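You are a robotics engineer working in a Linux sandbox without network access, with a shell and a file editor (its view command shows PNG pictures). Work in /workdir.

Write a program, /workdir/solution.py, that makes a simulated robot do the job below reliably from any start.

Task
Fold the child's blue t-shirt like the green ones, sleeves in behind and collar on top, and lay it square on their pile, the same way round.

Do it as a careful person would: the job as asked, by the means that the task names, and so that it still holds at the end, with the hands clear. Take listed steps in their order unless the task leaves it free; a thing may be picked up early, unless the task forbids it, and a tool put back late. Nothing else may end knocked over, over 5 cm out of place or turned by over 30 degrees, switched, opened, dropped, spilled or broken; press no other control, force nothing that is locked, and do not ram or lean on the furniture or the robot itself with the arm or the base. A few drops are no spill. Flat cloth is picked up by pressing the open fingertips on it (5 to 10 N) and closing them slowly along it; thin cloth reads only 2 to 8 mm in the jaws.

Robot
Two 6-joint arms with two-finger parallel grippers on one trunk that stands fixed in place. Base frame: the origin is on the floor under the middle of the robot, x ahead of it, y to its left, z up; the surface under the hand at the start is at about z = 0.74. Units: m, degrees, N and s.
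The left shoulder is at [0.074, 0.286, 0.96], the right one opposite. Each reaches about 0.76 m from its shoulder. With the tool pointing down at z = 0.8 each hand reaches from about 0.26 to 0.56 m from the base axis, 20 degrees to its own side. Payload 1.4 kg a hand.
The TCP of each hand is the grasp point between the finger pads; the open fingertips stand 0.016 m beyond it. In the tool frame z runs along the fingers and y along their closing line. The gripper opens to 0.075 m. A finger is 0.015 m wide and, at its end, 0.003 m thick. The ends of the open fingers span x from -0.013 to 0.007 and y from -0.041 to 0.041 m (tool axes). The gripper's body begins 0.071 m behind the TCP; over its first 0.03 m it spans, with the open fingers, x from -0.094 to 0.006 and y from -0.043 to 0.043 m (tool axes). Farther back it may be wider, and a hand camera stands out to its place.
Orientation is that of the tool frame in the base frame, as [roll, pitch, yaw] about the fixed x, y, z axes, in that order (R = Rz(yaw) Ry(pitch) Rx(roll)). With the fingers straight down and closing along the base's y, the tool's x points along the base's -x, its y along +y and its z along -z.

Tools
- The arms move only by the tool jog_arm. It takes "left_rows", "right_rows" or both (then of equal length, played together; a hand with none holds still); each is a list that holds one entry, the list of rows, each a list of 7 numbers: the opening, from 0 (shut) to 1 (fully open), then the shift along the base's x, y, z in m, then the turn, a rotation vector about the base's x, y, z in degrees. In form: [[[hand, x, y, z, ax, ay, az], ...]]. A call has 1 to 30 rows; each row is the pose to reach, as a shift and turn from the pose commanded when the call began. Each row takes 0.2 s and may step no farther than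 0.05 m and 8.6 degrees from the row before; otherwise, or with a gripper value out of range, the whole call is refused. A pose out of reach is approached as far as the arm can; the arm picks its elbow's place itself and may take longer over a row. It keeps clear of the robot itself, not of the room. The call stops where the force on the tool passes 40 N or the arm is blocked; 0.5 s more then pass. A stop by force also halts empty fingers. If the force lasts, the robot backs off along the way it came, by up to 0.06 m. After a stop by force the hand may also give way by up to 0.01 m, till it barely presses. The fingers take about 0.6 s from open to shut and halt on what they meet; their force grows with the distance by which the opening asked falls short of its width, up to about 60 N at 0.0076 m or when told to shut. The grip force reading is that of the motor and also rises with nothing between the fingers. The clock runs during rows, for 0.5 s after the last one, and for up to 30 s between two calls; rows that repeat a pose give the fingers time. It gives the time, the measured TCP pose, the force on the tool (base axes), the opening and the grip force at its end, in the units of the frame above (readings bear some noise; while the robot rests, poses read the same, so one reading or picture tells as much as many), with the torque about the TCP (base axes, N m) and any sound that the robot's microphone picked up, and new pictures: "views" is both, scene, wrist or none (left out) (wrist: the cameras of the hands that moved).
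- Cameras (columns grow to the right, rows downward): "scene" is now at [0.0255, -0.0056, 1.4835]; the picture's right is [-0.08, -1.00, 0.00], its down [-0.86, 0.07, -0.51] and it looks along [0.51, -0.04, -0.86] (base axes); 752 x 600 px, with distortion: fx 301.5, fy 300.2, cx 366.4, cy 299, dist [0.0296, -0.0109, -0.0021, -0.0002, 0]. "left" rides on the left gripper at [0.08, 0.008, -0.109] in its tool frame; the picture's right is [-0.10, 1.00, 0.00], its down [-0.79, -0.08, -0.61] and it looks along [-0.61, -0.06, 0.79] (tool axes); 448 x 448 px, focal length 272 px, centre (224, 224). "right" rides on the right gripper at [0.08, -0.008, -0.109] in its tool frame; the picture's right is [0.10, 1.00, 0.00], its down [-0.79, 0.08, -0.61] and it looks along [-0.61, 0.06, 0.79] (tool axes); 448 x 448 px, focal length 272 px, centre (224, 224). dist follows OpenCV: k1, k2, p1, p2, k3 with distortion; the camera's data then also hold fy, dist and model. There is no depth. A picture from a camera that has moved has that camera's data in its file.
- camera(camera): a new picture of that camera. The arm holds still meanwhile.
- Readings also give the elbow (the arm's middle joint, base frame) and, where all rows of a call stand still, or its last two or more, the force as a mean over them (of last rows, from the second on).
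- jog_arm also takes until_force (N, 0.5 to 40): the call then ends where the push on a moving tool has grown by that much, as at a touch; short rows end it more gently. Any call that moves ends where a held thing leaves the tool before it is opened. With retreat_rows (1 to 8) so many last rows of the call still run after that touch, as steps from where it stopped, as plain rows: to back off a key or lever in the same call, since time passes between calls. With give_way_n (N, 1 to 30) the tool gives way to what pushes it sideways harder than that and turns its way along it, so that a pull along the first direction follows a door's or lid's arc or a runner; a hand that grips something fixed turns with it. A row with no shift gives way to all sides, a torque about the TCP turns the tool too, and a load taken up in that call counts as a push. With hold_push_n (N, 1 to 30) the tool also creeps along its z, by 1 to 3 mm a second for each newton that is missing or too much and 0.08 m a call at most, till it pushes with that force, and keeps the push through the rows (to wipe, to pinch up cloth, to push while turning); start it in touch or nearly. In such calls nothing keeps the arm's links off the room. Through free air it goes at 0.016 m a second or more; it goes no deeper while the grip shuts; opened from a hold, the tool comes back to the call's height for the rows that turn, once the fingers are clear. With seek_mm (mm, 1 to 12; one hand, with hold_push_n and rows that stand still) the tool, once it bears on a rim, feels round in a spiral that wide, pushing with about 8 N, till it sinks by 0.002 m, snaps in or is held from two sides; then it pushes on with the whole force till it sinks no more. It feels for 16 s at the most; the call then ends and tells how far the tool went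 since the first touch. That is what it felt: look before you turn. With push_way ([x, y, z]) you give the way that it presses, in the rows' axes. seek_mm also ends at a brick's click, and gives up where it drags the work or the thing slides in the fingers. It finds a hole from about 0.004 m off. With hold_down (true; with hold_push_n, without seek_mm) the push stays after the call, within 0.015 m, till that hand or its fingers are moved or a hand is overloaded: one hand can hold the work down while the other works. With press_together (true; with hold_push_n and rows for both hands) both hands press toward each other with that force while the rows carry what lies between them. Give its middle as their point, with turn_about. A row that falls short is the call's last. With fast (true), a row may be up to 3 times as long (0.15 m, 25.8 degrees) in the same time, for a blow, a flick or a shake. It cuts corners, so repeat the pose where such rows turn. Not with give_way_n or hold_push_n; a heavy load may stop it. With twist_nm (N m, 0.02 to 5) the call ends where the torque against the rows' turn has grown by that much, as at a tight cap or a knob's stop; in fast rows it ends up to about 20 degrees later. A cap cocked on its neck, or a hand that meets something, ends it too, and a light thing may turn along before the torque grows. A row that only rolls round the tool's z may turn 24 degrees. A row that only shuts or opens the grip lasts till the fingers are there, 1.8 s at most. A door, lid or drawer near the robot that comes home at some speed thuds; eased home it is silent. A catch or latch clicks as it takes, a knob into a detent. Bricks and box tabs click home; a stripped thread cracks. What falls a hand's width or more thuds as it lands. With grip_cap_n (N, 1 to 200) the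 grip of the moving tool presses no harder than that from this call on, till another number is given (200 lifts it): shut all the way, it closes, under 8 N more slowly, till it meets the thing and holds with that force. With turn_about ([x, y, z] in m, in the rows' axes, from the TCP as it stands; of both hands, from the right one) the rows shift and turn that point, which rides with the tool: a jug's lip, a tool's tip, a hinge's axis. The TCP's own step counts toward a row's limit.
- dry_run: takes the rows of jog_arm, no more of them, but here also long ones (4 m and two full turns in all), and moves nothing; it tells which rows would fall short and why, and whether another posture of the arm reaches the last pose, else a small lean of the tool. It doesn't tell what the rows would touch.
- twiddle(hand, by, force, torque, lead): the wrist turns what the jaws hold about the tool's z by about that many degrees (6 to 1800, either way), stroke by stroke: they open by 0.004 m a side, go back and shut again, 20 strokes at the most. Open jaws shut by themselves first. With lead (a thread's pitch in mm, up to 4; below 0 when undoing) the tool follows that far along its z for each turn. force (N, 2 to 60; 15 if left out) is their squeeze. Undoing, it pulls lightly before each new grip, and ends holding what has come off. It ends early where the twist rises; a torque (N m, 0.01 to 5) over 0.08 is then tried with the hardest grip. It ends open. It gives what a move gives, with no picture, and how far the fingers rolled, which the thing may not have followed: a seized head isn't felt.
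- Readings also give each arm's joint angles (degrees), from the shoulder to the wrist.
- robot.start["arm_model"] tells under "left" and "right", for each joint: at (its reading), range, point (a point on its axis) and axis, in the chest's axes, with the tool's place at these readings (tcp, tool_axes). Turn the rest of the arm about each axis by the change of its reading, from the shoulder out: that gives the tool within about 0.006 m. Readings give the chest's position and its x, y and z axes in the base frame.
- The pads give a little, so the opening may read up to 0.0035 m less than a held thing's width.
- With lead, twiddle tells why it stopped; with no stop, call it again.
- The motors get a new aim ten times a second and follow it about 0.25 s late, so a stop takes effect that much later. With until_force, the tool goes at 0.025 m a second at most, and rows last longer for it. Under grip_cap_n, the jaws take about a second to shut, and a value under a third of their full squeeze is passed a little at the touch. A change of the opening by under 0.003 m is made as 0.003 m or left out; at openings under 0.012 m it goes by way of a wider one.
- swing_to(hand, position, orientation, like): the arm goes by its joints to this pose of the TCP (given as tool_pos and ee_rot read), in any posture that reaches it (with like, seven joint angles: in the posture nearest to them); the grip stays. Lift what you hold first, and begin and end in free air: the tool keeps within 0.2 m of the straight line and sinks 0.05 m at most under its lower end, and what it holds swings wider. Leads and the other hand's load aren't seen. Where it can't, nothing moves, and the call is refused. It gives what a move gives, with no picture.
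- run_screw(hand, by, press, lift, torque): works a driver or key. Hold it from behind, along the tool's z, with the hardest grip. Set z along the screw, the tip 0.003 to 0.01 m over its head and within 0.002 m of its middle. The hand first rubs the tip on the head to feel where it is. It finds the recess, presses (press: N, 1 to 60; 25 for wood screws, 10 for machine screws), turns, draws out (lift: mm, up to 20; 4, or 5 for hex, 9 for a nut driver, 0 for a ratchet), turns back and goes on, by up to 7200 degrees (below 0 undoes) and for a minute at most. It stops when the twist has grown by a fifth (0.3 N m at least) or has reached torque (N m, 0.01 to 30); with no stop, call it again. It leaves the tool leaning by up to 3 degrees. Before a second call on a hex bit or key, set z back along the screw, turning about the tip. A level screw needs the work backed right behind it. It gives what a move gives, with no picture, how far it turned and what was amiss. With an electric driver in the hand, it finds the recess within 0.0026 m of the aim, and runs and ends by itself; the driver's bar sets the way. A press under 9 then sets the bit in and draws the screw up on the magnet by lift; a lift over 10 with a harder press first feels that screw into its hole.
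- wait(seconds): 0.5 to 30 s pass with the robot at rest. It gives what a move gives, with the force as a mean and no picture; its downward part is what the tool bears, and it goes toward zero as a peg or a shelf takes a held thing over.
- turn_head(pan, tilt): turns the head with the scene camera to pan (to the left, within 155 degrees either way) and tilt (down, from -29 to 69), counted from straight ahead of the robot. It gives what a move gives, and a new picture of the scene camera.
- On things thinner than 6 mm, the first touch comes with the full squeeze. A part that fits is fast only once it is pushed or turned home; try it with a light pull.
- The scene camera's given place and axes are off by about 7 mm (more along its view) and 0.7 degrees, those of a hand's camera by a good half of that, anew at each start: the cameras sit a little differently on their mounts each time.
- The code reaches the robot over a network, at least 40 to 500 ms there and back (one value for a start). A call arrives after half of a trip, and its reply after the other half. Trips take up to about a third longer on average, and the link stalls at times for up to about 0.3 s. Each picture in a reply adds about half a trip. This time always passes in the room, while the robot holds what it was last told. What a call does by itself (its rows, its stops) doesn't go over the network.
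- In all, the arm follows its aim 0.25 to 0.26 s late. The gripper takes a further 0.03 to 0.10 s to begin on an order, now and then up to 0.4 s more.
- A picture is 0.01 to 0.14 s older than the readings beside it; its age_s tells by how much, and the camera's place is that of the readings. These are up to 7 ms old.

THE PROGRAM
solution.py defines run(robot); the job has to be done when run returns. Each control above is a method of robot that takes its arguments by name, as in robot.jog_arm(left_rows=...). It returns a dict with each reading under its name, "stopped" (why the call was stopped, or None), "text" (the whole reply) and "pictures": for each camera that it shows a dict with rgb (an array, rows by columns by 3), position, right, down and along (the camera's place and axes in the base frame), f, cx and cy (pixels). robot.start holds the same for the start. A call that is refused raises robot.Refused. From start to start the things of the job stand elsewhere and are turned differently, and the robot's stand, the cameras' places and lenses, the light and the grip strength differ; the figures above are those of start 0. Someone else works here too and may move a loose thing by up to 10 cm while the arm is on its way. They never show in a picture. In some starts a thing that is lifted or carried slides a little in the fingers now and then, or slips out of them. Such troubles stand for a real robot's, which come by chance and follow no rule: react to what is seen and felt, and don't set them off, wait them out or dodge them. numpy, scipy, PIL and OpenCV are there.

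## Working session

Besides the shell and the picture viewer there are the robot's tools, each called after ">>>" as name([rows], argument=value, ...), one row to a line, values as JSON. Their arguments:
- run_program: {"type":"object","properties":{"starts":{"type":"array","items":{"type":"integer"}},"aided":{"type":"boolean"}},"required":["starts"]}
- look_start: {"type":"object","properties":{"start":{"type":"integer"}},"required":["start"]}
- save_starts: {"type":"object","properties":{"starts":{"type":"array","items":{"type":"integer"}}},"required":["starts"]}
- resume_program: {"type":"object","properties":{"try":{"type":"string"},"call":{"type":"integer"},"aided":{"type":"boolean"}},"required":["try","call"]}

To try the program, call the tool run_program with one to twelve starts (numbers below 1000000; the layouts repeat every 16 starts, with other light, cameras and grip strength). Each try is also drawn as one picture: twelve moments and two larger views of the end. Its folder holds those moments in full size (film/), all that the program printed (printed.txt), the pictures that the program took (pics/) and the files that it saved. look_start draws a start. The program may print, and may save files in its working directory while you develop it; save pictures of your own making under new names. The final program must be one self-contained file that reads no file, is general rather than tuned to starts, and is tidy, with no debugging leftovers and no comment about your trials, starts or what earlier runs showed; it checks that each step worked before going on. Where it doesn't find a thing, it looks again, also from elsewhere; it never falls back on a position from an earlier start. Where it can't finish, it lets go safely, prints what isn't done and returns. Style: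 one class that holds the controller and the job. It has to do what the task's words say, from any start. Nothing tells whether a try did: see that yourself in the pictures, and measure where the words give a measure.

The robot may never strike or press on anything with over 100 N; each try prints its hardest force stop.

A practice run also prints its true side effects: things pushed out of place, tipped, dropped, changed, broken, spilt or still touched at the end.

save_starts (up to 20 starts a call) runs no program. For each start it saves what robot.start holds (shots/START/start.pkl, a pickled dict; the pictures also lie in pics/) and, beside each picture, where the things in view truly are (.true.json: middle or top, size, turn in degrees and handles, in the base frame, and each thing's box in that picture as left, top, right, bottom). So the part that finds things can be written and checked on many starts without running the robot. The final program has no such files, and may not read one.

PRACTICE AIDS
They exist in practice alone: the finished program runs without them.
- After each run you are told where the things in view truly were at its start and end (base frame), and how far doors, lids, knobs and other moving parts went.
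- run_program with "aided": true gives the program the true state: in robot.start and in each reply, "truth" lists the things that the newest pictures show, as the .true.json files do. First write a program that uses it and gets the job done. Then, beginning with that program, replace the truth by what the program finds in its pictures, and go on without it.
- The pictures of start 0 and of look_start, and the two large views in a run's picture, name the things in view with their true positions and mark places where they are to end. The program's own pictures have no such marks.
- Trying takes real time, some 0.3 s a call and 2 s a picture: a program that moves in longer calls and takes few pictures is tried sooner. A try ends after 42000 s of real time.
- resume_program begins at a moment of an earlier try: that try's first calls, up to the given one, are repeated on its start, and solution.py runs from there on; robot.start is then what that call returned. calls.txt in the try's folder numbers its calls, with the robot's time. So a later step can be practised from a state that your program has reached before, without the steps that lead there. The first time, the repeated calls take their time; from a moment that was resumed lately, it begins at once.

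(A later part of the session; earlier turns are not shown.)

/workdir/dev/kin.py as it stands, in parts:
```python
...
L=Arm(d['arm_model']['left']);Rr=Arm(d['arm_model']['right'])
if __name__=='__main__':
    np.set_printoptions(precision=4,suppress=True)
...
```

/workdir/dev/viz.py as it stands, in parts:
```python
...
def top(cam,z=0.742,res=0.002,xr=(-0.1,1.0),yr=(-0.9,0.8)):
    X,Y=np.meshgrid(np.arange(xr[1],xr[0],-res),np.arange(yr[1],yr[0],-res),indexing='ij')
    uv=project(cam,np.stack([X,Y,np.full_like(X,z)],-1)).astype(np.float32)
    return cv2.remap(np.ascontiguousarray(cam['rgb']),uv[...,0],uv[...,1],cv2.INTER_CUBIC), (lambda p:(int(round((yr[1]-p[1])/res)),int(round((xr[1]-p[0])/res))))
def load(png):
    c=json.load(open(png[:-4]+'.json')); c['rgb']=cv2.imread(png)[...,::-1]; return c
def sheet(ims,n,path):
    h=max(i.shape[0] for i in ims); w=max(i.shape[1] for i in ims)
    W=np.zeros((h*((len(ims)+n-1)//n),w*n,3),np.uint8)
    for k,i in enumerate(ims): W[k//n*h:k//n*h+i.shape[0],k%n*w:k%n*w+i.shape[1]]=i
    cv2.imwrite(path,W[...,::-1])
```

View /workdir/tmp/r.png

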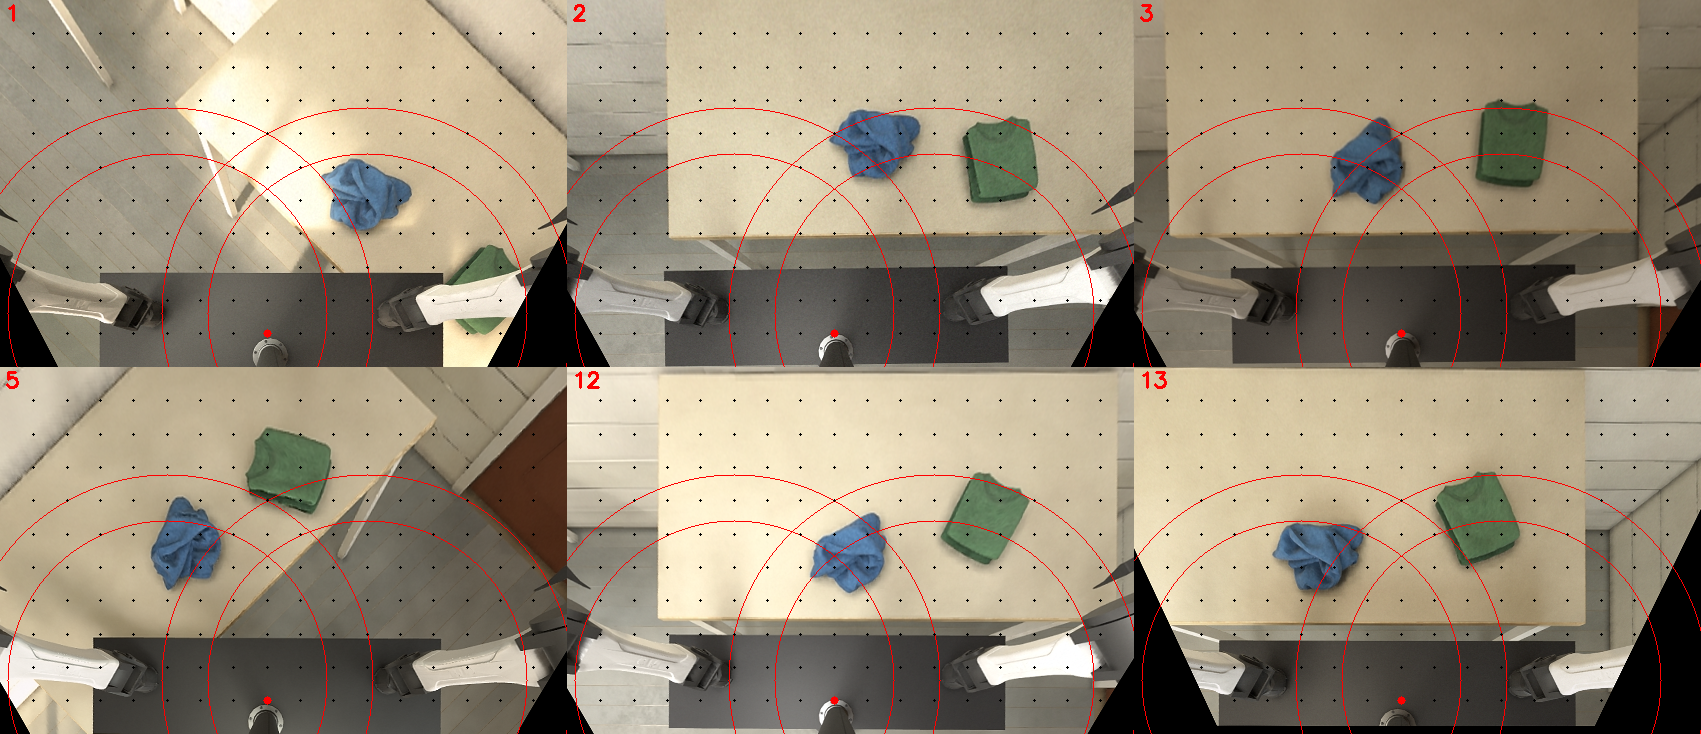

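```bash
cd /workdir; cat > dev/base.py <<'E'
import time, pickle
import numpy as np, cv2
from scipy.spatial.transform import Rotation as Rot
np.set_printoptions(precision=3,suppress=True,linewidth=160)
DOWN=np.diag([-1.,1,-1])
BASE={'left':np.array([0.06,0.3]),'right':np.array([0.06,-0.3])}
SIDE={'left':1,'right':-1}; OTHER={'left':'right','right':'left'}
TIP=np.array([-0.003,0,0.016]); ZT=0.74
RES=0.002; X1=1.1; Y1=0.9
def rot(ax,a): return Rot.from_euler(ax,a,degrees=True).as_matrix()
def ori(head=0,lean=0,roll=0):
    return rot('z',head)@rot('y',-lean)@rot('z',roll)@DOWN
def ang(d): return np.degrees(np.arctan2(d[1],d[0]))
def az(h,p): return ang(np.array(p[:2])-BASE[h])
def wrap(a): return (a+180)%360-180
def unit(a): return np.array([np.cos(np.radians(a)),np.sin(np.radians(a))])
def P3(p,z): return np.array([p[0],p[1],z])
def joints(h,tip,R):
    W=tip+R@(np.array([-0.044,0,-0.1663])-TIP)
    a=az(h,W); u=P3(unit(a),0); n=P3(unit(a+90),0); z=R[:,2]
    side=np.degrees(np.arcsin(np.clip(z@n,-1,1))); phi=np.arctan2(z@u,-z[2])
    r5=np.linalg.norm(W[:2]-BASE[h])-0.02-0.074*np.sin(phi); z5=W[2]-0.96+0.074*np.cos(phi)
    D=np.hypot(r5,z5); l1,l2=0.264,0.2522; Dc=np.clip(D,0.05,l1+l2-1e-6); t=np.arctan2(r5,z5)
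    q2=np.degrees(t-np.arccos((l1*l1+Dc*Dc-l2*l2)/(2*l1*Dc))); q4=np.degrees(t+np.arccos((l2*l2+Dc*Dc-l1*l1)/(2*l2*Dc)))+13.76-q2
    q5=180-np.degrees(phi)-q2-q4; a6=u*np.cos(phi)+np.array([0,0,np.sin(phi)])
    roll=np.degrees(np.arctan2(np.cross(-a6,R[:,0])@z,-a6@R[:,0]))
    return np.array([a,q2,q4,q5,side,roll]),D
def slack(h,tip,R):
    q,D=joints(h,tip,R)
    return min((0.512-D)*500,88-abs(q[3]),80-abs(q[4]),118-abs(q[5]),118-q[1],q[1]+88,170-q[2],140-abs(q[0]))
def stance(h,tip,head=None,least=0):
    head=az(h,tip) if head is None else head
    best=None
    for lean in range(int(least),121,3):
        m=slack(h,tip,ori(head,lean))
        if m>5: return ori(head,lean)
        if best is None or m>best[0]: best=(m,lean)
    print('   !no stance',h,tip,head,best)
    return ori(head,best[1])
def project(cam,P):
    d=np.asarray(P,float)-cam['position']
    z=np.maximum(d@np.array(cam['along']),1e-3); x=d@np.array(cam['right'])/z; y=d@np.array(cam['down'])/z
    if 'dist' in cam:
        k1,k2,p1,p2,k3=cam['dist']; r2=np.minimum(x*x+y*y,4); g=1+k1*r2+k2*r2**2+k3*r2**3
        x,y=x*g+2*p1*x*y+p2*(r2+2*x*x),y*g+p1*(r2+2*y*y)+2*p2*x*y
    return np.stack([cam['cx']+cam['f']*x,cam['cy']+cam.get('fy',cam['f'])*y],-1)
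def rays(cam,uv):
    K=np.array([[cam['f'],0,cam['cx']],[0,cam.get('fy',cam['f']),cam['cy']],[0,0,1.]])
    xy=cv2.undistortPoints(np.asarray(uv,float).reshape(-1,1,2),K,np.array(cam.get('dist',np.zeros(5)),float)).reshape(-1,2)
    return xy[:,:1]*cam['right']+xy[:,1:]*cam['down']+cam['along']
def onplane(cam,uv,z):
    d=rays(cam,uv); return (cam['position']+d*((z-cam['position'][2])/np.minimum(d[:,2],-0.05))[:,None])[:,:2]
def blue(rgb):
    f=cv2.GaussianBlur(rgb.astype(np.float32),(0,0),0.7); r,g,b=f[...,0],f[...,1],f[...,2]
    m=((b-r)>0.12*(b+r)+3)&(b>g)
    n,lab,st,_=cv2.connectedComponentsWithStats(m.astype(np.uint8))
    return np.isin(lab,[i for i in range(1,n) if st[i,4]>40])
def bluepts(cam):
    v,u=np.nonzero(blue(cam['rgb'])); return np.c_[u,v]
class B:
    def __init__(s,robot):
        s.r=robot; s.last=robot.start; s.open={h:min(1,max(0,robot.start[h+'_gripper_width']/0.075)) for h in BASE}
        for h in BASE:
            if s.open[h]<0.2: s.open[h]=0
        s.n=0; s.t0=time.time(); s.cmd={}
        for h in BASE: s.sync(h)
    def sync(s,h): s.cmd[h]=(s.pos(h),s.R(h))
    def pos(s,h): return np.array(s.last[h+'_tool_pos'])
    def R(s,h): return rot('xyz',s.last[h+'_ee_rot'])
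    def tip(s,h): return s.pos(h)+s.R(h)@TIP
    def width(s,h): return s.last[h+'_gripper_width']
    def note(s,tag,rep,hands=BASE):
        if 'left_tool_pos' in rep: s.last=rep
        o=f"{tag} t={s.last['t']:.1f} wall={time.time()-s.t0:.0f}"+(f" STOP={rep.get('stopped')}" if rep.get('stopped') else '')
        for h in hands: o+=f" | {h[0]} {s.tip(h)} F{np.round(s.last[h+'_force'],0)} w{s.last[h+'_gripper_width']*1000:.1f}"
        print(o,flush=True)
        for l in rep['text'].split('\n'):
            if not l.startswith(('t:','left_','right_','chest','head pan','left joints','right joints','truth')): print('     >',l[:200])
        return rep
    def path(s,tag,speed=0.048,hold=0,turn=8.3,**kw):
        """ways: lists of (tip, R[, opening])"""
        ways={h:kw.pop(h) for h in BASE if h in kw}
        for h in ways: s.sync(h)
        cur={h:s.cmd[h] for h in ways}; seq={h:[] for h in ways}
        for i in range(len(next(iter(ways.values())))):
            n=1; goal={}
            for h in ways:
                w=ways[h][i]; R=w[1]; p=np.array(w[0])-R@TIP; goal[h]=(p,R)
                if len(w)>2: s.open[h]=w[2]
                n=max(n,int(np.ceil(np.linalg.norm(p-cur[h][0])/speed)),int(np.ceil(np.degrees(Rot.from_matrix(R@cur[h][1].T).magnitude())/turn)))
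            for h in ways:
                p,R=goal[h];p0,R0=cur[h];w=Rot.from_matrix(R@R0.T).as_rotvec()
                for k in range(1,n+1): seq[h].append((p0+(p-p0)*k/n,Rot.from_rotvec(w*k/n).as_matrix()@R0,s.open[h]))
                cur[h]=(p,R)
        for h in ways: seq[h]+=[seq[h][-1]]*hold
        N=len(seq[h]); ref={h:s.cmd[h] for h in ways}
        for a in range(0,N,30):
            args={}
            for h in ways:
                args[h+'_rows']=[[[float(o),*map(float,p-ref[h][0]),*map(float,Rot.from_matrix(R@ref[h][1].T).as_rotvec(degrees=True))] for p,R,o in seq[h][a:a+30]]]
                ref[h]=seq[h][a:a+30][-1]
            rep=s.note(tag,s.r.jog_arm(**args,**kw),ways)
            if rep['stopped']: break
        return rep
    def go(s,h,pts,head=None,least=0,step=0.08):
        """way through tip points, lean chosen along it"""
        out=[]; p0=s.tip(h)
        for p in pts:
            p=np.array(p,float); n=max(1,int(np.ceil(np.linalg.norm(p-p0)/step)))
            out+=[p0+(p-p0)*k/n for k in range(1,n+1)]; p0=p
        return [(p,stance(h,p,head,least)) for p in out]
    def rows(s,tag,**kw):
        a={h+'_rows':[[list(map(float,r)) for r in kw.pop(h)]] for h in BASE if h in kw}
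        for h in BASE:
            if h+'_rows' in a: s.open[h]=a[h+'_rows'][0][-1][0]
        return s.note(tag,s.r.jog_arm(**a,**kw),[h for h in BASE if h+'_rows' in a])
    def pic(s,cam,tag=''):
        rep=s.r.camera(camera=cam); s.n+=1; c=rep['pictures'][cam]
        tr=rep.get('truth',[]); tr=tr['things'] if isinstance(tr,dict) else tr
        pickle.dump(dict(c,truth=tr,tips={h:s.tip(h) for h in BASE},Rs={h:s.R(h) for h in BASE},open=dict(s.open)),open(f'p{s.n:02d}_{cam}_{tag}.pkl','wb'))
        for t in tr:
            if 'blue' in t['name']:
                s.truth=t; K=np.array(t['own_corners']+[t['neck']])
                print(f'   pic{s.n} truth',K.tolist(),t['lies_open'],t['top_z'],{h[0]:np.linalg.norm(K-s.tip(h),axis=1) for h in BASE if s.open[h]==0})
        return c
    def parkpose(s,h): return (np.array([0.2,0.55*SIDE[h],0.98]),ori(60*SIDE[h],10))
    def park(s,*hs):
        w={}
        for h in hs:
            p=s.tip(h); q=P3(p,max(p[2],0.9)); w[h]=[(q,s.R(h) if slack(h,q,s.R(h))>0 else stance(h,q)),s.parkpose(h)]
        s.path('park',**w)
    def pinch(s,targets,opening=0.8,push=6,look=False):
        """targets: hand -> (xy, head)"""
        Rs={h:stance(h,P3(p,ZT+0.06),hd) for h,(p,hd) in targets.items()}
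        w={}
        for h,(p,hd) in targets.items():
            c=s.tip(h); mid=P3((c[:2]+p)/2,max(0.88,min(c[2],0.95)))
            w[h]=[(mid,stance(h,mid),opening),(P3(p,ZT+0.06),Rs[h])]
        s.path('over',**w)
        if look:
            for h in targets: s.pic(h,'over')
        s.path('down',**{h:[(P3(p,ZT+0.008),Rs[h])] for h,(p,hd) in targets.items()},speed=0.03)
        Z=[0]*6
        s.rows('press',**{h:[[opening]+Z]*4 for h in targets},hold_push_n=push,push_way=[0,0,-1])
        if look:
            for h in targets: s.pic(h,'pressed')
        s.rows('shut',**{h:[[opening*k/5]+Z for k in (4,3,2,1,0,0)] for h in targets},hold_push_n=push,push_way=[0,0,-1])
E
cat > dev/e3.py <<'E'
def hang_len(b,h,cam):
    d=rays(cam,bluepts(cam)); t=b.tip(h); c=cam['position']
    rho=np.linalg.norm(t[:2]-c[:2]); e=(t[:2]-c[:2])/rho
    P=c+d*(rho/np.maximum(d[:,:2]@e,1e-3))[:,None]
    return t[2]-np.percentile(P[:,2],0.1)
def run(robot):
    b=B(robot)
    b.path('park',**{h:[b.parkpose(h)] for h in BASE})
    robot.turn_head(pan=0,tilt=55)
    cam=b.pic('scene','heap'); P=onplane(cam,bluepts(cam),ZT+0.01); c=P.mean(0)
    far=P[np.argmax(np.linalg.norm(P-c,axis=1))]
    h='left' if far[1]>0 else 'right'
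    g=far+(c-far)/np.linalg.norm(c-far)*0.025
    b.pinch({h:(g,az(h,g))},look=True)
    for k in range(2):
        o=OTHER[h]; sd=SIDE[h]
        T=np.array([0.43,-0.03*sd])
        t=b.tip(h)
        b.path('lift',**{h:b.go(h,[P3(t,max(t[2],0.85)),P3(T,1.37)])},hold=3)
        cam=b.pic('scene','hang'); L=hang_len(b,h,cam); print('L',L)
        z0=min(1.37,ZT+L+0.0)
        b.path('lay',**{h:b.go(h,[P3(T,z0),P3(T+[0,0.07*sd],z0-0.07),P3(T+[0,0.24*sd],z0-0.2)])})
        cam=b.pic('scene','tail'); P=onplane(cam,bluepts(cam),ZT+0.005)
        s=-P[:,1]*sd; tip=P[s>s.max()-0.004].mean(0); near=P[np.linalg.norm(P-tip,axis=1)<0.05].mean(0)
        e=(near-tip)/np.linalg.norm(near-tip); g=tip+0.02*e; print('tail',tip,e)
        b.pinch({o:(g,az(o,g))},look=True)
        if k==0:
            b.path('drop',**{h:[(b.tip(h),b.R(h),1)]},hold=2)
            b.path('park',**{h:[b.parkpose(h)]})
            h=o
    d=L-0.06
    t=b.tip(o); b.path('up',**{o:b.go(o,[P3(t,0.9)])})
    y={q:0.05+SIDE[q]*d/2 for q in BASE}
    w={q:[(p,stance(q,p,-SIDE[q]*20)) for p in (np.array([0.45,y[q]*0.8,1.05]),np.array([0.5,y[q],1.2]))] for q in BASE}
    b.path('spread',**w,hold=2); b.pic('scene','spread')
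    w={q:[(p,stance(q,p,0)) for p in (np.array([0.62,y[q],1.15]),np.array([0.62,y[q],1.05]),np.array([0.5,y[q],0.9]),np.array([0.35,y[q],0.78]))] for q in BASE}
    b.path('laydown',**w)
    b.path('open',**{q:[(b.tip(q),b.R(q),1)] for q in BASE},hold=2)
    b.park('left','right'); b.pic('scene','end')
    b.note('w',robot.wait(seconds=3));b.note('w',robot.wait(seconds=3))
E
cat dev/base.py dev/e3.py > solution.py; cat > tmp/a.py <<'E'
import sys; sys.path.insert(0,'dev')
from base import *
import glob
for s in range(16):
    d=pickle.load(open(f'shots/{s}/start.pkl','rb'))
    if s<2:
      for h in BASE:
        R=rot('xyz',d[h+'_ee_rot']); print(joints(h,d[h+'_tool_pos']+R@TIP,R),d[h+'_joint angles'],d['chest position'])
for p in ([.43,-.03,1.37],[.62,.3,1.15],[.6,0,.8]):
    R=stance('left',np.array(p)); print(np.degrees(np.arccos(-R[2,2])))
E
python3 tmp/a.py
```

```text
(array([-45.694,  20.248,  81.657,  78.027,   0.213, -45.494]), np.float64(0.4282598387715439)) [45.7, 20.2, 0.0, 81.7, 78.0, 90.2, 45.5] [-0.0001, -0.0, 0.9601]
(array([  9.184,   3.92 , 101.638,  74.28 ,   0.379,   9.184]), np.float64(0.3717952748599846)) [9.2, 4.0, 0.0, 101.6, 74.3, 89.6, 9.2] [-0.0001, -0.0, 0.9601]
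(array([-50.589,  30.259,  67.029,  82.441,  -0.614, -50.392]), np.float64(0.46145261808293964)) [50.6, 30.2, 0.0, 67.1, 82.4, 89.4, 50.4] [-0.0001, -0.0, 0.96]
(array([-24.22 ,  10.938,  93.807,  75.529,  -0.122, -24.019]), np.float64(0.3953691988200413)) [-24.2, 10.9, 0.0, 93.9, 75.5, 90.1, -24.0] [-0.0001, -0.0, 0.96]
89.99999999999999
59.999999999999986
32.99999999999999
```

```bash
cd /workdir; python3 - <<'E'
s=open('dev/base.py').read()
s=s.replace("DOWN=np.diag","def print(*a,**k):\n    with open('log.txt','a') as f: f.write(' '.join(map(str,a))+'\\n')\nDOWN=np.diag",1)
open('dev/base.py','w').write(s)
E
cat dev/base.py dev/e3.py > solution.py
```

```text
(no output)
```

>>> run_program(starts=[0,3,9,13,10,14], aided=true)

```text
start 0: the program ran to its end; ended at 77 s after 40 calls; force stops 0; side effects: none; picture: runs/005_start0/film.png
truly, at the start (base frame, m): blue t-shirt middle [0.461, -0.023, 0.766], its own corners (two of the hem, then the upper outer ends) [[0.478, -0.031, 0.741], [0.449, 0.029, 0.741], [0.431, 0.067, 0.745], [0.52, -0.102, 0.741]], the middle of its top edge [0.471, 0.092, 0.741], 24% lying open; folded green t-shirt middle [0.497, -0.509, 0.771], turned -76.0 degrees; folded green t-shirt middle [0.496, -0.5, 0.75], turned -78.0 degrees
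truly, at the end (base frame, m): blue t-shirt middle [0.405, 0.058, 0.757], its own corners (two of the hem, then the upper outer ends) [[0.48, 0.058, 0.743], [0.347, 0.198, 0.742], [0.33, 0.218, 0.749], [0.359, -0.095, 0.741]], the middle of its top edge [0.472, 0.052, 0.772], 30% lying open; folded green t-shirt middle [0.497, -0.509, 0.771], turned -76.0 degrees; folded green t-shirt middle [0.496, -0.5, 0.75], turned -78.0 degrees

start 3: the program ran to its end; ended at 97 s after 40 calls; force stops 0; side effects: none; picture: runs/005_start3/film.png
truly, at the start (base frame, m): blue t-shirt middle [0.488, 0.094, 0.766], its own corners (two of the hem, then the upper outer ends) [[0.507, 0.095, 0.741], [0.452, 0.134, 0.741], [0.418, 0.158, 0.745], [0.579, 0.054, 0.741]], the middle of its top edge [0.441, 0.199, 0.741], 24% lying open; folded green t-shirt middle [0.537, -0.32, 0.771], turned -96.0 degrees; folded green t-shirt middle [0.536, -0.322, 0.75], turned -98.0 degrees
truly, at the end (base frame, m): blue t-shirt middle [0.396, 0.058, 0.756], its own corners (two of the hem, then the upper outer ends) [[0.44, 0.065, 0.742], [0.331, -0.139, 0.742], [0.353, -0.129, 0.741], [0.322, 0.23, 0.741]], the middle of its top edge [0.452, 0.079, 0.753], 33% lying open

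start 9: the program ran to its end; ended at 91 s after 40 calls; force stops 0; side effects: none; picture: runs/005_start9/film.png
truly, at the start (base frame, m): blue t-shirt middle [0.454, -0.022, 0.766], its own corners (two of the hem, then the upper outer ends) [[0.472, -0.027, 0.741], [0.432, 0.027, 0.741], [0.407, 0.06, 0.745], [0.527, -0.089, 0.741]], the middle of its top edge [0.442, 0.092, 0.741], 24% lying open; folded green t-shirt middle [0.462, -0.37, 0.771], turned -86.0 degrees; folded green t-shirt middle [0.462, -0.365, 0.75], turned -89.0 degrees
truly, at the end (base frame, m): blue t-shirt middle [0.422, 0.09, 0.755], its own corners (two of the hem, then the upper outer ends) [[0.56, 0.101, 0.742], [0.341, 0.215, 0.743], [0.354, 0.236, 0.741], [0.379, -0.138, 0.753]], the middle of its top edge [0.339, 0.08, 0.745], 45% lying open; folded green t-shirt middle [0.462, -0.37, 0.771], turned -86.0 degrees; folded green t-shirt middle [0.462, -0.365, 0.75], turned -89.0 degrees

start 13: the program ran to its end; ended at 82 s after 40 calls; force stops 0; side effects: none; picture: runs/005_start13/film.png
truly, at the start (base frame, m): blue t-shirt middle [0.436, 0.221, 0.766], its own corners (two of the hem, then the upper outer ends) [[0.451, 0.21, 0.741], [0.434, 0.275, 0.741], [0.423, 0.316, 0.745], [0.478, 0.132, 0.741]], the middle of its top edge [0.468, 0.332, 0.741], 24% lying open; folded green t-shirt middle [0.538, -0.224, 0.771], turned -66.0 degrees; folded green t-shirt middle [0.535, -0.222, 0.75], turned -69.0 degrees
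truly, at the end (base frame, m): blue t-shirt middle [0.425, 0.032, 0.753], its own corners (two of the hem, then the upper outer ends) [[0.557, 0.069, 0.742], [0.492, -0.125, 0.745], [0.337, -0.107, 0.743], [0.327, 0.209, 0.742]], the middle of its top edge [0.474, 0.063, 0.746], 46% lying open

start 10: the program ran to its end; ended at 101 s after 40 calls; force stops 0; side effects: none; picture: runs/005_start10/film.png
truly, at the start (base frame, m): blue t-shirt middle [0.413, -0.151, 0.766], its own corners (two of the hem, then the upper outer ends) [[0.43, -0.157, 0.741], [0.395, -0.1, 0.741], [0.373, -0.065, 0.745], [0.48, -0.223, 0.741]], the middle of its top edge [0.41, -0.036, 0.741], 24% lying open; folded green t-shirt middle [0.451, -0.463, 0.771], turned -85.0 degrees; folded green t-shirt middle [0.451, -0.457, 0.75], turned -87.0 degrees
truly, at the end (base frame, m): blue t-shirt middle [0.397, 0.009, 0.754], its own corners (two of the hem, then the upper outer ends) [[0.375, -0.176, 0.744], [0.502, 0.004, 0.742], [0.345, 0.266, 0.741], [0.367, -0.193, 0.768]], the middle of its top edge [0.432, 0.052, 0.76], 37% lying open; folded green t-shirt middle [0.451, -0.463, 0.771], turned -85.0 degrees; folded green t-shirt middle [0.451, -0.457, 0.75], turned -87.0 degrees

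start 14: the program ran to its end; ended at 94 s after 40 calls; force stops 0; side effects: none; picture: runs/005_start14/film.png
truly, at the start (base frame, m): blue t-shirt middle [0.441, -0.004, 0.766], its own corners (two of the hem, then the upper outer ends) [[0.458, -0.014, 0.741], [0.434, 0.049, 0.741], [0.419, 0.088, 0.745], [0.494, -0.088, 0.741]], the middle of its top edge [0.461, 0.109, 0.741], 24% lying open; folded green t-shirt middle [0.424, -0.464, 0.771], turned -77.0 degrees; folded green t-shirt middle [0.423, -0.455, 0.75], turned -80.0 degrees
truly, at the end (base frame, m): blue t-shirt middle [0.386, 0.053, 0.753], its own corners (two of the hem, then the upper outer ends) [[0.482, 0.04, 0.742], [0.327, 0.223, 0.742], [0.319, 0.24, 0.751], [0.373, -0.159, 0.76]], the middle of its top edge [0.407, 0.028, 0.756], 35% lying open; folded green t-shirt middle [0.424, -0.464, 0.771], turned -77.0 degrees; folded green t-shirt middle [0.423, -0.455, 0.75], turned -80.0 degrees
```

```bash
cd /workdir; cut -c1-260 runs/005_start9/log.txt
```

```text
park t=2.9 wall=3 | l [0.201 0.55  0.978] F[-2. -5. -5.] w75.0 | r [ 0.201 -0.551  0.978] F[-2.  4. -3.] w75.0
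   pic1 truth [[0.472, -0.027, 0.741], [0.432, 0.027, 0.741], [0.407, 0.06, 0.745], [0.527, -0.089, 0.741], [0.442, 0.092, 0.741]] 0.24 0.813 {}
over t=8.2 wall=11 | r [ 0.532 -0.103  0.802] F[-14.  -6.  -0.] w60.0
   pic2 truth [[0.472, -0.027, 0.741], [0.432, 0.027, 0.741], [0.407, 0.06, 0.745], [0.527, -0.089, 0.741], [0.442, 0.092, 0.741]] 0.24 0.813 {}
down t=9.7 wall=29 | r [ 0.534 -0.103  0.754] F[-3. -2.  1.] w60.0
press t=11.4 wall=63 | r [ 0.534 -0.103  0.748] F[-9. -3.  4.] w60.0
   pic3 truth [[0.472, -0.027, 0.741], [0.432, 0.027, 0.741], [0.407, 0.06, 0.746], [0.53, -0.091, 0.741], [0.443, 0.09, 0.742]] 0.24 0.805 {}
shut t=19.9 wall=296 | r [ 0.533 -0.097  0.746] F[0. 1. 8.] w4.1
lift t=24.9 wall=403 | r [0.431 0.022 1.332] F[-1. -0. -1.] w3.9
   pic4 truth [[0.436, -0.029, 1.1], [0.438, 0.018, 0.934], [0.459, 0.033, 0.895], [0.459, 0.02, 1.32], [0.407, 0.066, 1.101]] 0.12 1.348 {'r': array([0.237, 0.398, 0.438, 0.03 , 0.236])}
L 0.41855937286315303
lay t=29.2 wall=489 | r [ 0.428 -0.206  0.969] F[5. 2. 2.] w3.9
   pic5 truth [[0.362, -0.243, 0.784], [0.389, -0.019, 0.743], [0.435, 0.011, 0.741], [0.448, -0.206, 0.961], [0.418, -0.093, 0.784]] 0.21 0.995 {'r': array([0.2  , 0.296, 0.315, 0.021, 0.217])}
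tail [0.405 0.008] [ 0.019 -1.   ]
over t=33.7 wall=575 | l [ 0.406 -0.01   0.806] F[-11.  10.  -1.] w60.0
   pic6 truth [[0.362, -0.242, 0.783], [0.389, -0.019, 0.743], [0.435, 0.011, 0.741], [0.448, -0.206, 0.961], [0.418, -0.093, 0.784]] 0.21 0.995 {'r': array([0.2  , 0.296, 0.315, 0.022, 0.217])}
down t=35.2 wall=607 | l [ 0.406 -0.012  0.751] F[-2.  1.  2.] w60.0
press t=36.8 wall=641 | l [ 0.406 -0.013  0.749] F[-4.  4.  4.] w60.0
   pic7 truth [[0.362, -0.242, 0.783], [0.389, -0.019, 0.742], [0.434, 0.011, 0.741], [0.448, -0.206, 0.961], [0.421, -0.087, 0.78]] 0.21 0.995 {'r': array([0.2  , 0.297, 0.315, 0.022, 0.224])}
shut t=39.9 wall=717 | l [ 0.403 -0.018  0.748] F[-1. -0.  8.] w6.9
drop t=41.6 wall=772 | r [ 0.427 -0.208  0.967] F[2. 0. 2.] w75.0
park t=44.1 wall=858 | r [ 0.202 -0.549  0.983] F[ 2. -4.  2.] w75.0
lift t=49.1 wall=982 | l [ 0.431 -0.027  1.332] F[ 0. -1.  0.] w6.7
   pic8 truth [[0.461, 0.023, 1.054], [0.43, -0.035, 1.329], [0.437, -0.031, 1.338], [0.408, -0.109, 1.011], [0.386, -0.086, 1.261]] 0.11 1.386 {'l': array([0.285, 0.009, 0.009, 0.333, 0.103])}
L 0.3613526914472788
lay t=53.6 wall=1094 | l [0.43  0.214 0.91 ] F[-5.  1. -2.] w6.4
   pic9 truth [[0.4, 0.107, 0.742], [0.424, 0.216, 0.901], [0.434, 0.219, 0.897], [0.396, -0.065, 0.76], [0.343, 0.155, 0.785]] 0.3 0.934 {'l': array([0.201, 0.011, 0.014, 0.319, 0.163])}
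tail [ 0.402 -0.082] [0.252 0.968]
over t=57.8 wall=1166 | r [ 0.408 -0.067  0.797] F[-8. -5.  1.] w60.0
   pic10 truth [[0.4, 0.107, 0.742], [0.424, 0.216, 0.901], [0.434, 0.219, 0.897], [0.396, -0.065, 0.76], [0.342, 0.163, 0.779]] 0.3 0.934 {'l': array([0.202, 0.011, 0.014, 0.319, 0.166])}
down t=59.2 wall=1188 | r [ 0.407 -0.061  0.75 ] F[-1. -1.  2.] w60.0
press t=60.8 wall=1209 | r [ 0.406 -0.061  0.739] F[ 0. -1.  1.] w60.0
   pic11 truth [[0.4, 0.107, 0.742], [0.424, 0.216, 0.901], [0.434, 0.219, 0.897], [0.395, -0.064, 0.749], [0.342, 0.163, 0.779]] 0.31 0.934 {'l': array([0.202, 0.011, 0.014, 0.323, 0.166])}
shut t=69.1 wall=1358 | r [ 0.406 -0.059  0.737] F[ 0. -0.  9.] w3.0
up t=71.0 wall=1393 | r [ 0.405 -0.062  0.876] F[ 2.  3. -1.] w3.0
spread t=73.9 wall=1437 | l [0.498 0.2   1.199] F[6. 0. 7.] w6.4 | r [ 0.5   -0.102  1.194] F[2. 1. 1.] w3.0
   pic12 truth [[0.496, 0.094, 0.914], [0.498, 0.199, 1.194], [0.508, 0.202, 1.198], [0.498, -0.114, 1.176], [0.447, 0.101, 1.086]] 0.25 1.244 {'l': array([0.305, 0.006, 0.01 , 0.315, 0.159]), 'r': array([0.342, 0.301, 0.304, 0.022, 0.236])}
laydown t=78.2 wall=1501 | l [0.354 0.206 0.784] F[ 5. -2. -2.] w6.4 | r [ 0.348 -0.1    0.785] F[1. 0. 0.] w3.0
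open t=80.0 wall=1519 | l [0.352 0.206 0.783] F[ 1. -0. -1.] w75.0 | r [ 0.348 -0.1    0.786] F[ 1. -0. -0.] w74.5
park t=83.3 wall=1528 | l [0.197 0.544 0.984] F[-1. -4. -4.] w75.0 | r [ 0.207 -0.545  0.98 ] F[-2.  5. -4.] w74.5
   pic13 truth [[0.56, 0.101, 0.742], [0.341, 0.215, 0.743], [0.354, 0.236, 0.741], [0.379, -0.138, 0.753], [0.339, 0.08, 0.745]] 0.45 0.796 {}
w t=87.5 wall=1532 | l [0.197 0.544 0.984] F[-1. -2. -0.] w75.0 | r [ 0.207 -0.545  0.98 ] F[ 0.  3. -1.] w74.5
w t=91.2 wall=1534 | l [0.197 0.544 0.984] F[-2. -1. -0.] w75.0 | r [ 0.207 -0.545  0.98 ] F[-1.  1. -0.] w74.5
```

```bash
cd /workdir; cat >> dev/viz.py <<'E'
COL=[(255,0,0),(255,140,0),(0,200,0),(0,255,255),(255,0,255)]
def keys(c):
    for t in c.get('truth',[]):
        if 'blue' in t['name']: return np.array(t['own_corners']+[t['neck']])
    return []
def show(f,mode='raw',size=400,crop=None):
    c=pickle.load(open(f,'rb')); K=keys(c)
    if mode=='top':
        im,px=top(c,res=0.75/size,xr=(0.15,0.9),yr=(-0.35,0.4) if crop is None else crop); im=im.copy()
        for k,col in zip(K,COL): cv2.circle(im,px(k),3,col,-1)
    else:
        im=np.ascontiguousarray(c['rgb']); o=np.zeros(2)
        if 'dist' in c:
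            x0,y0,w=crop or (176,40,400); im=im[y0:y0+w,x0:x0+w]; o=np.array([x0,y0])
        k_=size/im.shape[0]; im=cv2.resize(im,None,fx=k_,fy=k_,interpolation=cv2.INTER_CUBIC)
        for k,col in zip(K,COL): cv2.circle(im,tuple(((project(c,k)-o)*k_).astype(int).tolist()),3,col,-1)
        for h,t in c.get('tips',{}).items(): cv2.drawMarker(im,tuple(np.clip((project(c,t)-o)*k_,-1e4,1e4).astype(int).tolist()),(255,255,0),0,8)
    cv2.putText(im,f.split('/')[-2][-7:]+' '+f.split('/')[-1][:-4],(3,12),0,.42,(255,0,0),1)
    return im
if __name__=='__main__':
    import sys,glob
    n=int(sys.argv[1]); size=int(sys.argv[2]); ims=[]
    for a in sys.argv[3:]:
        mode='raw'
        if a.startswith('top:'): mode='top'; a=a[4:]
        for f in sorted(glob.glob(a)): ims.append(show(f,mode,size))
    sheet(ims,n,'/workdir/tmp/r.png')
E
python3 dev/viz.py 5 360 'runs/005_start9/p*.pkl' 'top:runs/005_start9/p13*' 'top:runs/005_start13/p13*'
```

```text
(no output)
```

View /workdir/tmp/r.png

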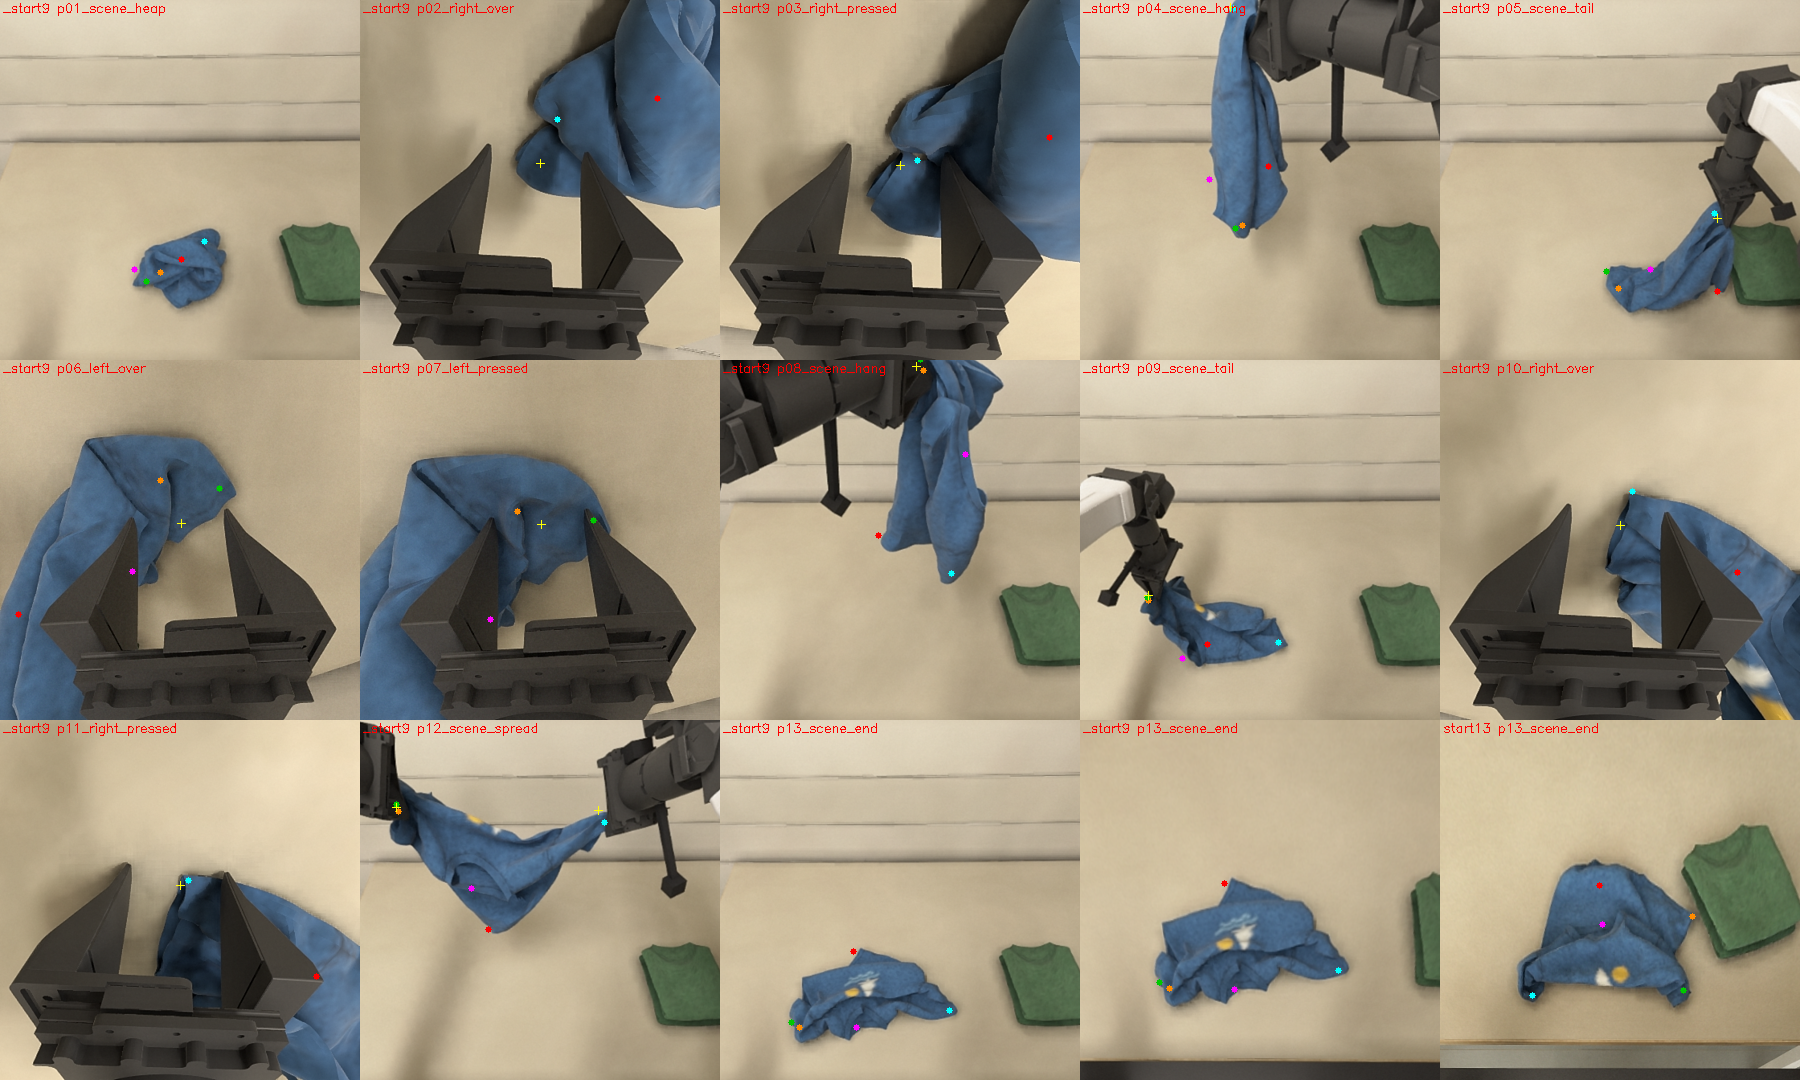

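```bash
cd /workdir; A=""; for s in 0 3 10 13 14; do A="$A runs/005_start$s/p04* runs/005_start$s/p05* runs/005_start$s/p08* runs/005_start$s/p09* runs/005_start$s/p12* top:runs/005_start$s/p13*"; echo $s; grep -E 'pic(4|8|12) |^L|^shut|^press' runs/005_start$s/log.txt | sed -E 's/\[\[.*\]\]//; s/array//g' ; done; set -f; python3 dev/viz.py 6 300 $A
```

```text
0
press t=9.8 wall=43 | r [ 0.553 -0.096  0.747] F[-1. -1.  4.] w60.1
shut t=12.0 wall=86 | r [ 0.558 -0.089  0.748] F[-3. -1.  7.] w3.6
   pic4 truth  0.12 1.331 {'r': ([0.315, 0.46 , 0.443, 0.048, 0.228])}
L 0.4495523827005594
press t=26.4 wall=388 | l [0.385 0.024 0.748] F[-0.  1.  5.] w60.1
shut t=29.1 wall=455 | l [0.383 0.019 0.748] F[-1.  2. 10.] w6.3
   pic8 truth  0.1 1.381 {'l': ([0.265, 0.018, 0.016, 0.367, 0.123])}
L 0.32259377759175
press t=48.2 wall=911 | r [ 0.463 -0.105  0.744] F[-3. -0.  3.] w60.1
shut t=56.5 wall=1106 | r [ 0.462 -0.099  0.743] F[0. 0. 9.] w4.6
   pic12 truth  0.22 1.235 {'l': ([0.279, 0.029, 0.016, 0.266, 0.16 ]), 'r': ([0.276, 0.26 , 0.271, 0.03 , 0.179])}
3
press t=11.9 wall=48 | l [0.617 0.056 0.751] F[-1.  0.  3.] w60.0
shut t=20.4 wall=227 | l [0.636 0.046 0.748] F[-2.  2.  8.] w3.3
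   pic4 truth  0.13 1.319 {'l': ([0.31 , 0.468, 0.468, 0.038, 0.258])}
L 0.5214993731178685
press t=37.1 wall=537 | r [0.407 0.067 0.75 ] F[1. 2. 5.] w60.0
shut t=45.3 wall=685 | r [0.407 0.072 0.749] F[-2. -2.  9.] w3.6
   pic8 truth  0.11 1.337 {'r': ([0.278, 0.031, 0.02 , 0.478, 0.271])}
L 0.3729474681608914
press t=66.6 wall=1096 | l [0.49  0.081 0.748] F[-8.  4.  4.] w60.0
shut t=74.2 wall=1225 | l [0.49  0.078 0.746] F[ 0. -1.  8.] w4.0
   pic12 truth  0.25 1.21 {'l': ([0.25 , 0.313, 0.31 , 0.072, 0.192]), 'r': ([0.29 , 0.026, 0.02 , 0.336, 0.26 ])}
10
press t=12.0 wall=58 | r [ 0.485 -0.223  0.744] F[0. 0. 5.] w60.1
shut t=20.5 wall=303 | r [ 0.487 -0.219  0.743] F[1. 0. 8.] w6.2
   pic4 truth  0.12 1.366 {'r': ([0.287, 0.428, 0.412, 0.005, 0.203])}
L 0.48356531846319806
press t=38.4 wall=700 | l [ 0.398 -0.036  0.751] F[0. 0. 4.] w60.1
shut t=51.3 wall=1021 | l [ 0.396 -0.04   0.749] F[-3.  2.  9.] w4.3
   pic8 truth  0.09 1.34 {'l': ([0.48 , 0.32 , 0.021, 0.444, 0.216])}
L 0.49828049038621414
press t=73.2 wall=1297 | r [0.39  0.024 0.745] F[1. 1. 3.] w59.8
shut t=77.5 wall=1358 | r [0.388 0.028 0.743] F[-6. -5.  7.] w5.0
   pic12 truth  0.19 1.263 {'l': ([0.416, 0.319, 0.008, 0.423, 0.223]), 'r': ([0.018, 0.269, 0.411, 0.027, 0.206])}
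13
press t=11.0 wall=54 | l [0.486 0.141 0.745] F[0. 0. 4.] w60.1
shut t=14.1 wall=125 | l [0.487 0.139 0.744] F[ 3. -1.  8.] w6.9
   pic4 truth  0.11 1.364 {'l': ([0.289, 0.434, 0.407, 0.008, 0.192])}
L 0.44672104696880555
press t=29.7 wall=524 | r [0.431 0.061 0.744] F[-5. -6.  4.] w60.1
shut t=33.3 wall=621 | r [0.437 0.067 0.743] F[-2. -2.  7.] w6.9
   pic8 truth  0.11 1.38 {'r': ([0.319, 0.168, 0.012, 0.338, 0.169])}
L 0.3322673144838886
press t=53.6 wall=1145 | l [0.407 0.092 0.745] F[ 2. -1.  4.] w60.1
shut t=61.4 wall=1294 | l [0.406 0.087 0.743] F[-2.  2.  9.] w3.8
   pic12 truth  0.18 1.24 {'l': ([0.312, 0.349, 0.266, 0.03 , 0.161]), 'r': ([0.341, 0.181, 0.008, 0.267, 0.181])}
14
press t=10.9 wall=52 | r [ 0.52  -0.092  0.747] F[-9. -4.  3.] w60.0
shut t=23.9 wall=339 | r [ 0.522 -0.086  0.745] F[ 1.  1. 10.] w5.0
   pic4 truth  0.12 1.327 {'r': ([0.314, 0.462, 0.449, 0.049, 0.234])}
L 0.4661121468963293
press t=39.8 wall=629 | l [0.397 0.023 0.748] F[-2.  1.  5.] w60.0
shut t=47.7 wall=810 | l [0.397 0.017 0.746] F[-1. -1.  8.] w6.5
   pic8 truth  0.09 1.387 {'l': ([0.273, 0.015, 0.025, 0.389, 0.165])}
L 0.36873633014037965
press t=68.8 wall=1230 | r [ 0.412 -0.073  0.747] F[ 0. -0.  4.] w60.0
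shut t=72.3 wall=1294 | r [ 0.41  -0.07   0.745] F[-1.  1.  8.] w4.1
   pic12 truth  0.25 1.242 {'l': ([0.276, 0.014, 0.03 , 0.317, 0.183]), 'r': ([0.243, 0.306, 0.322, 0.014, 0.153])}
```

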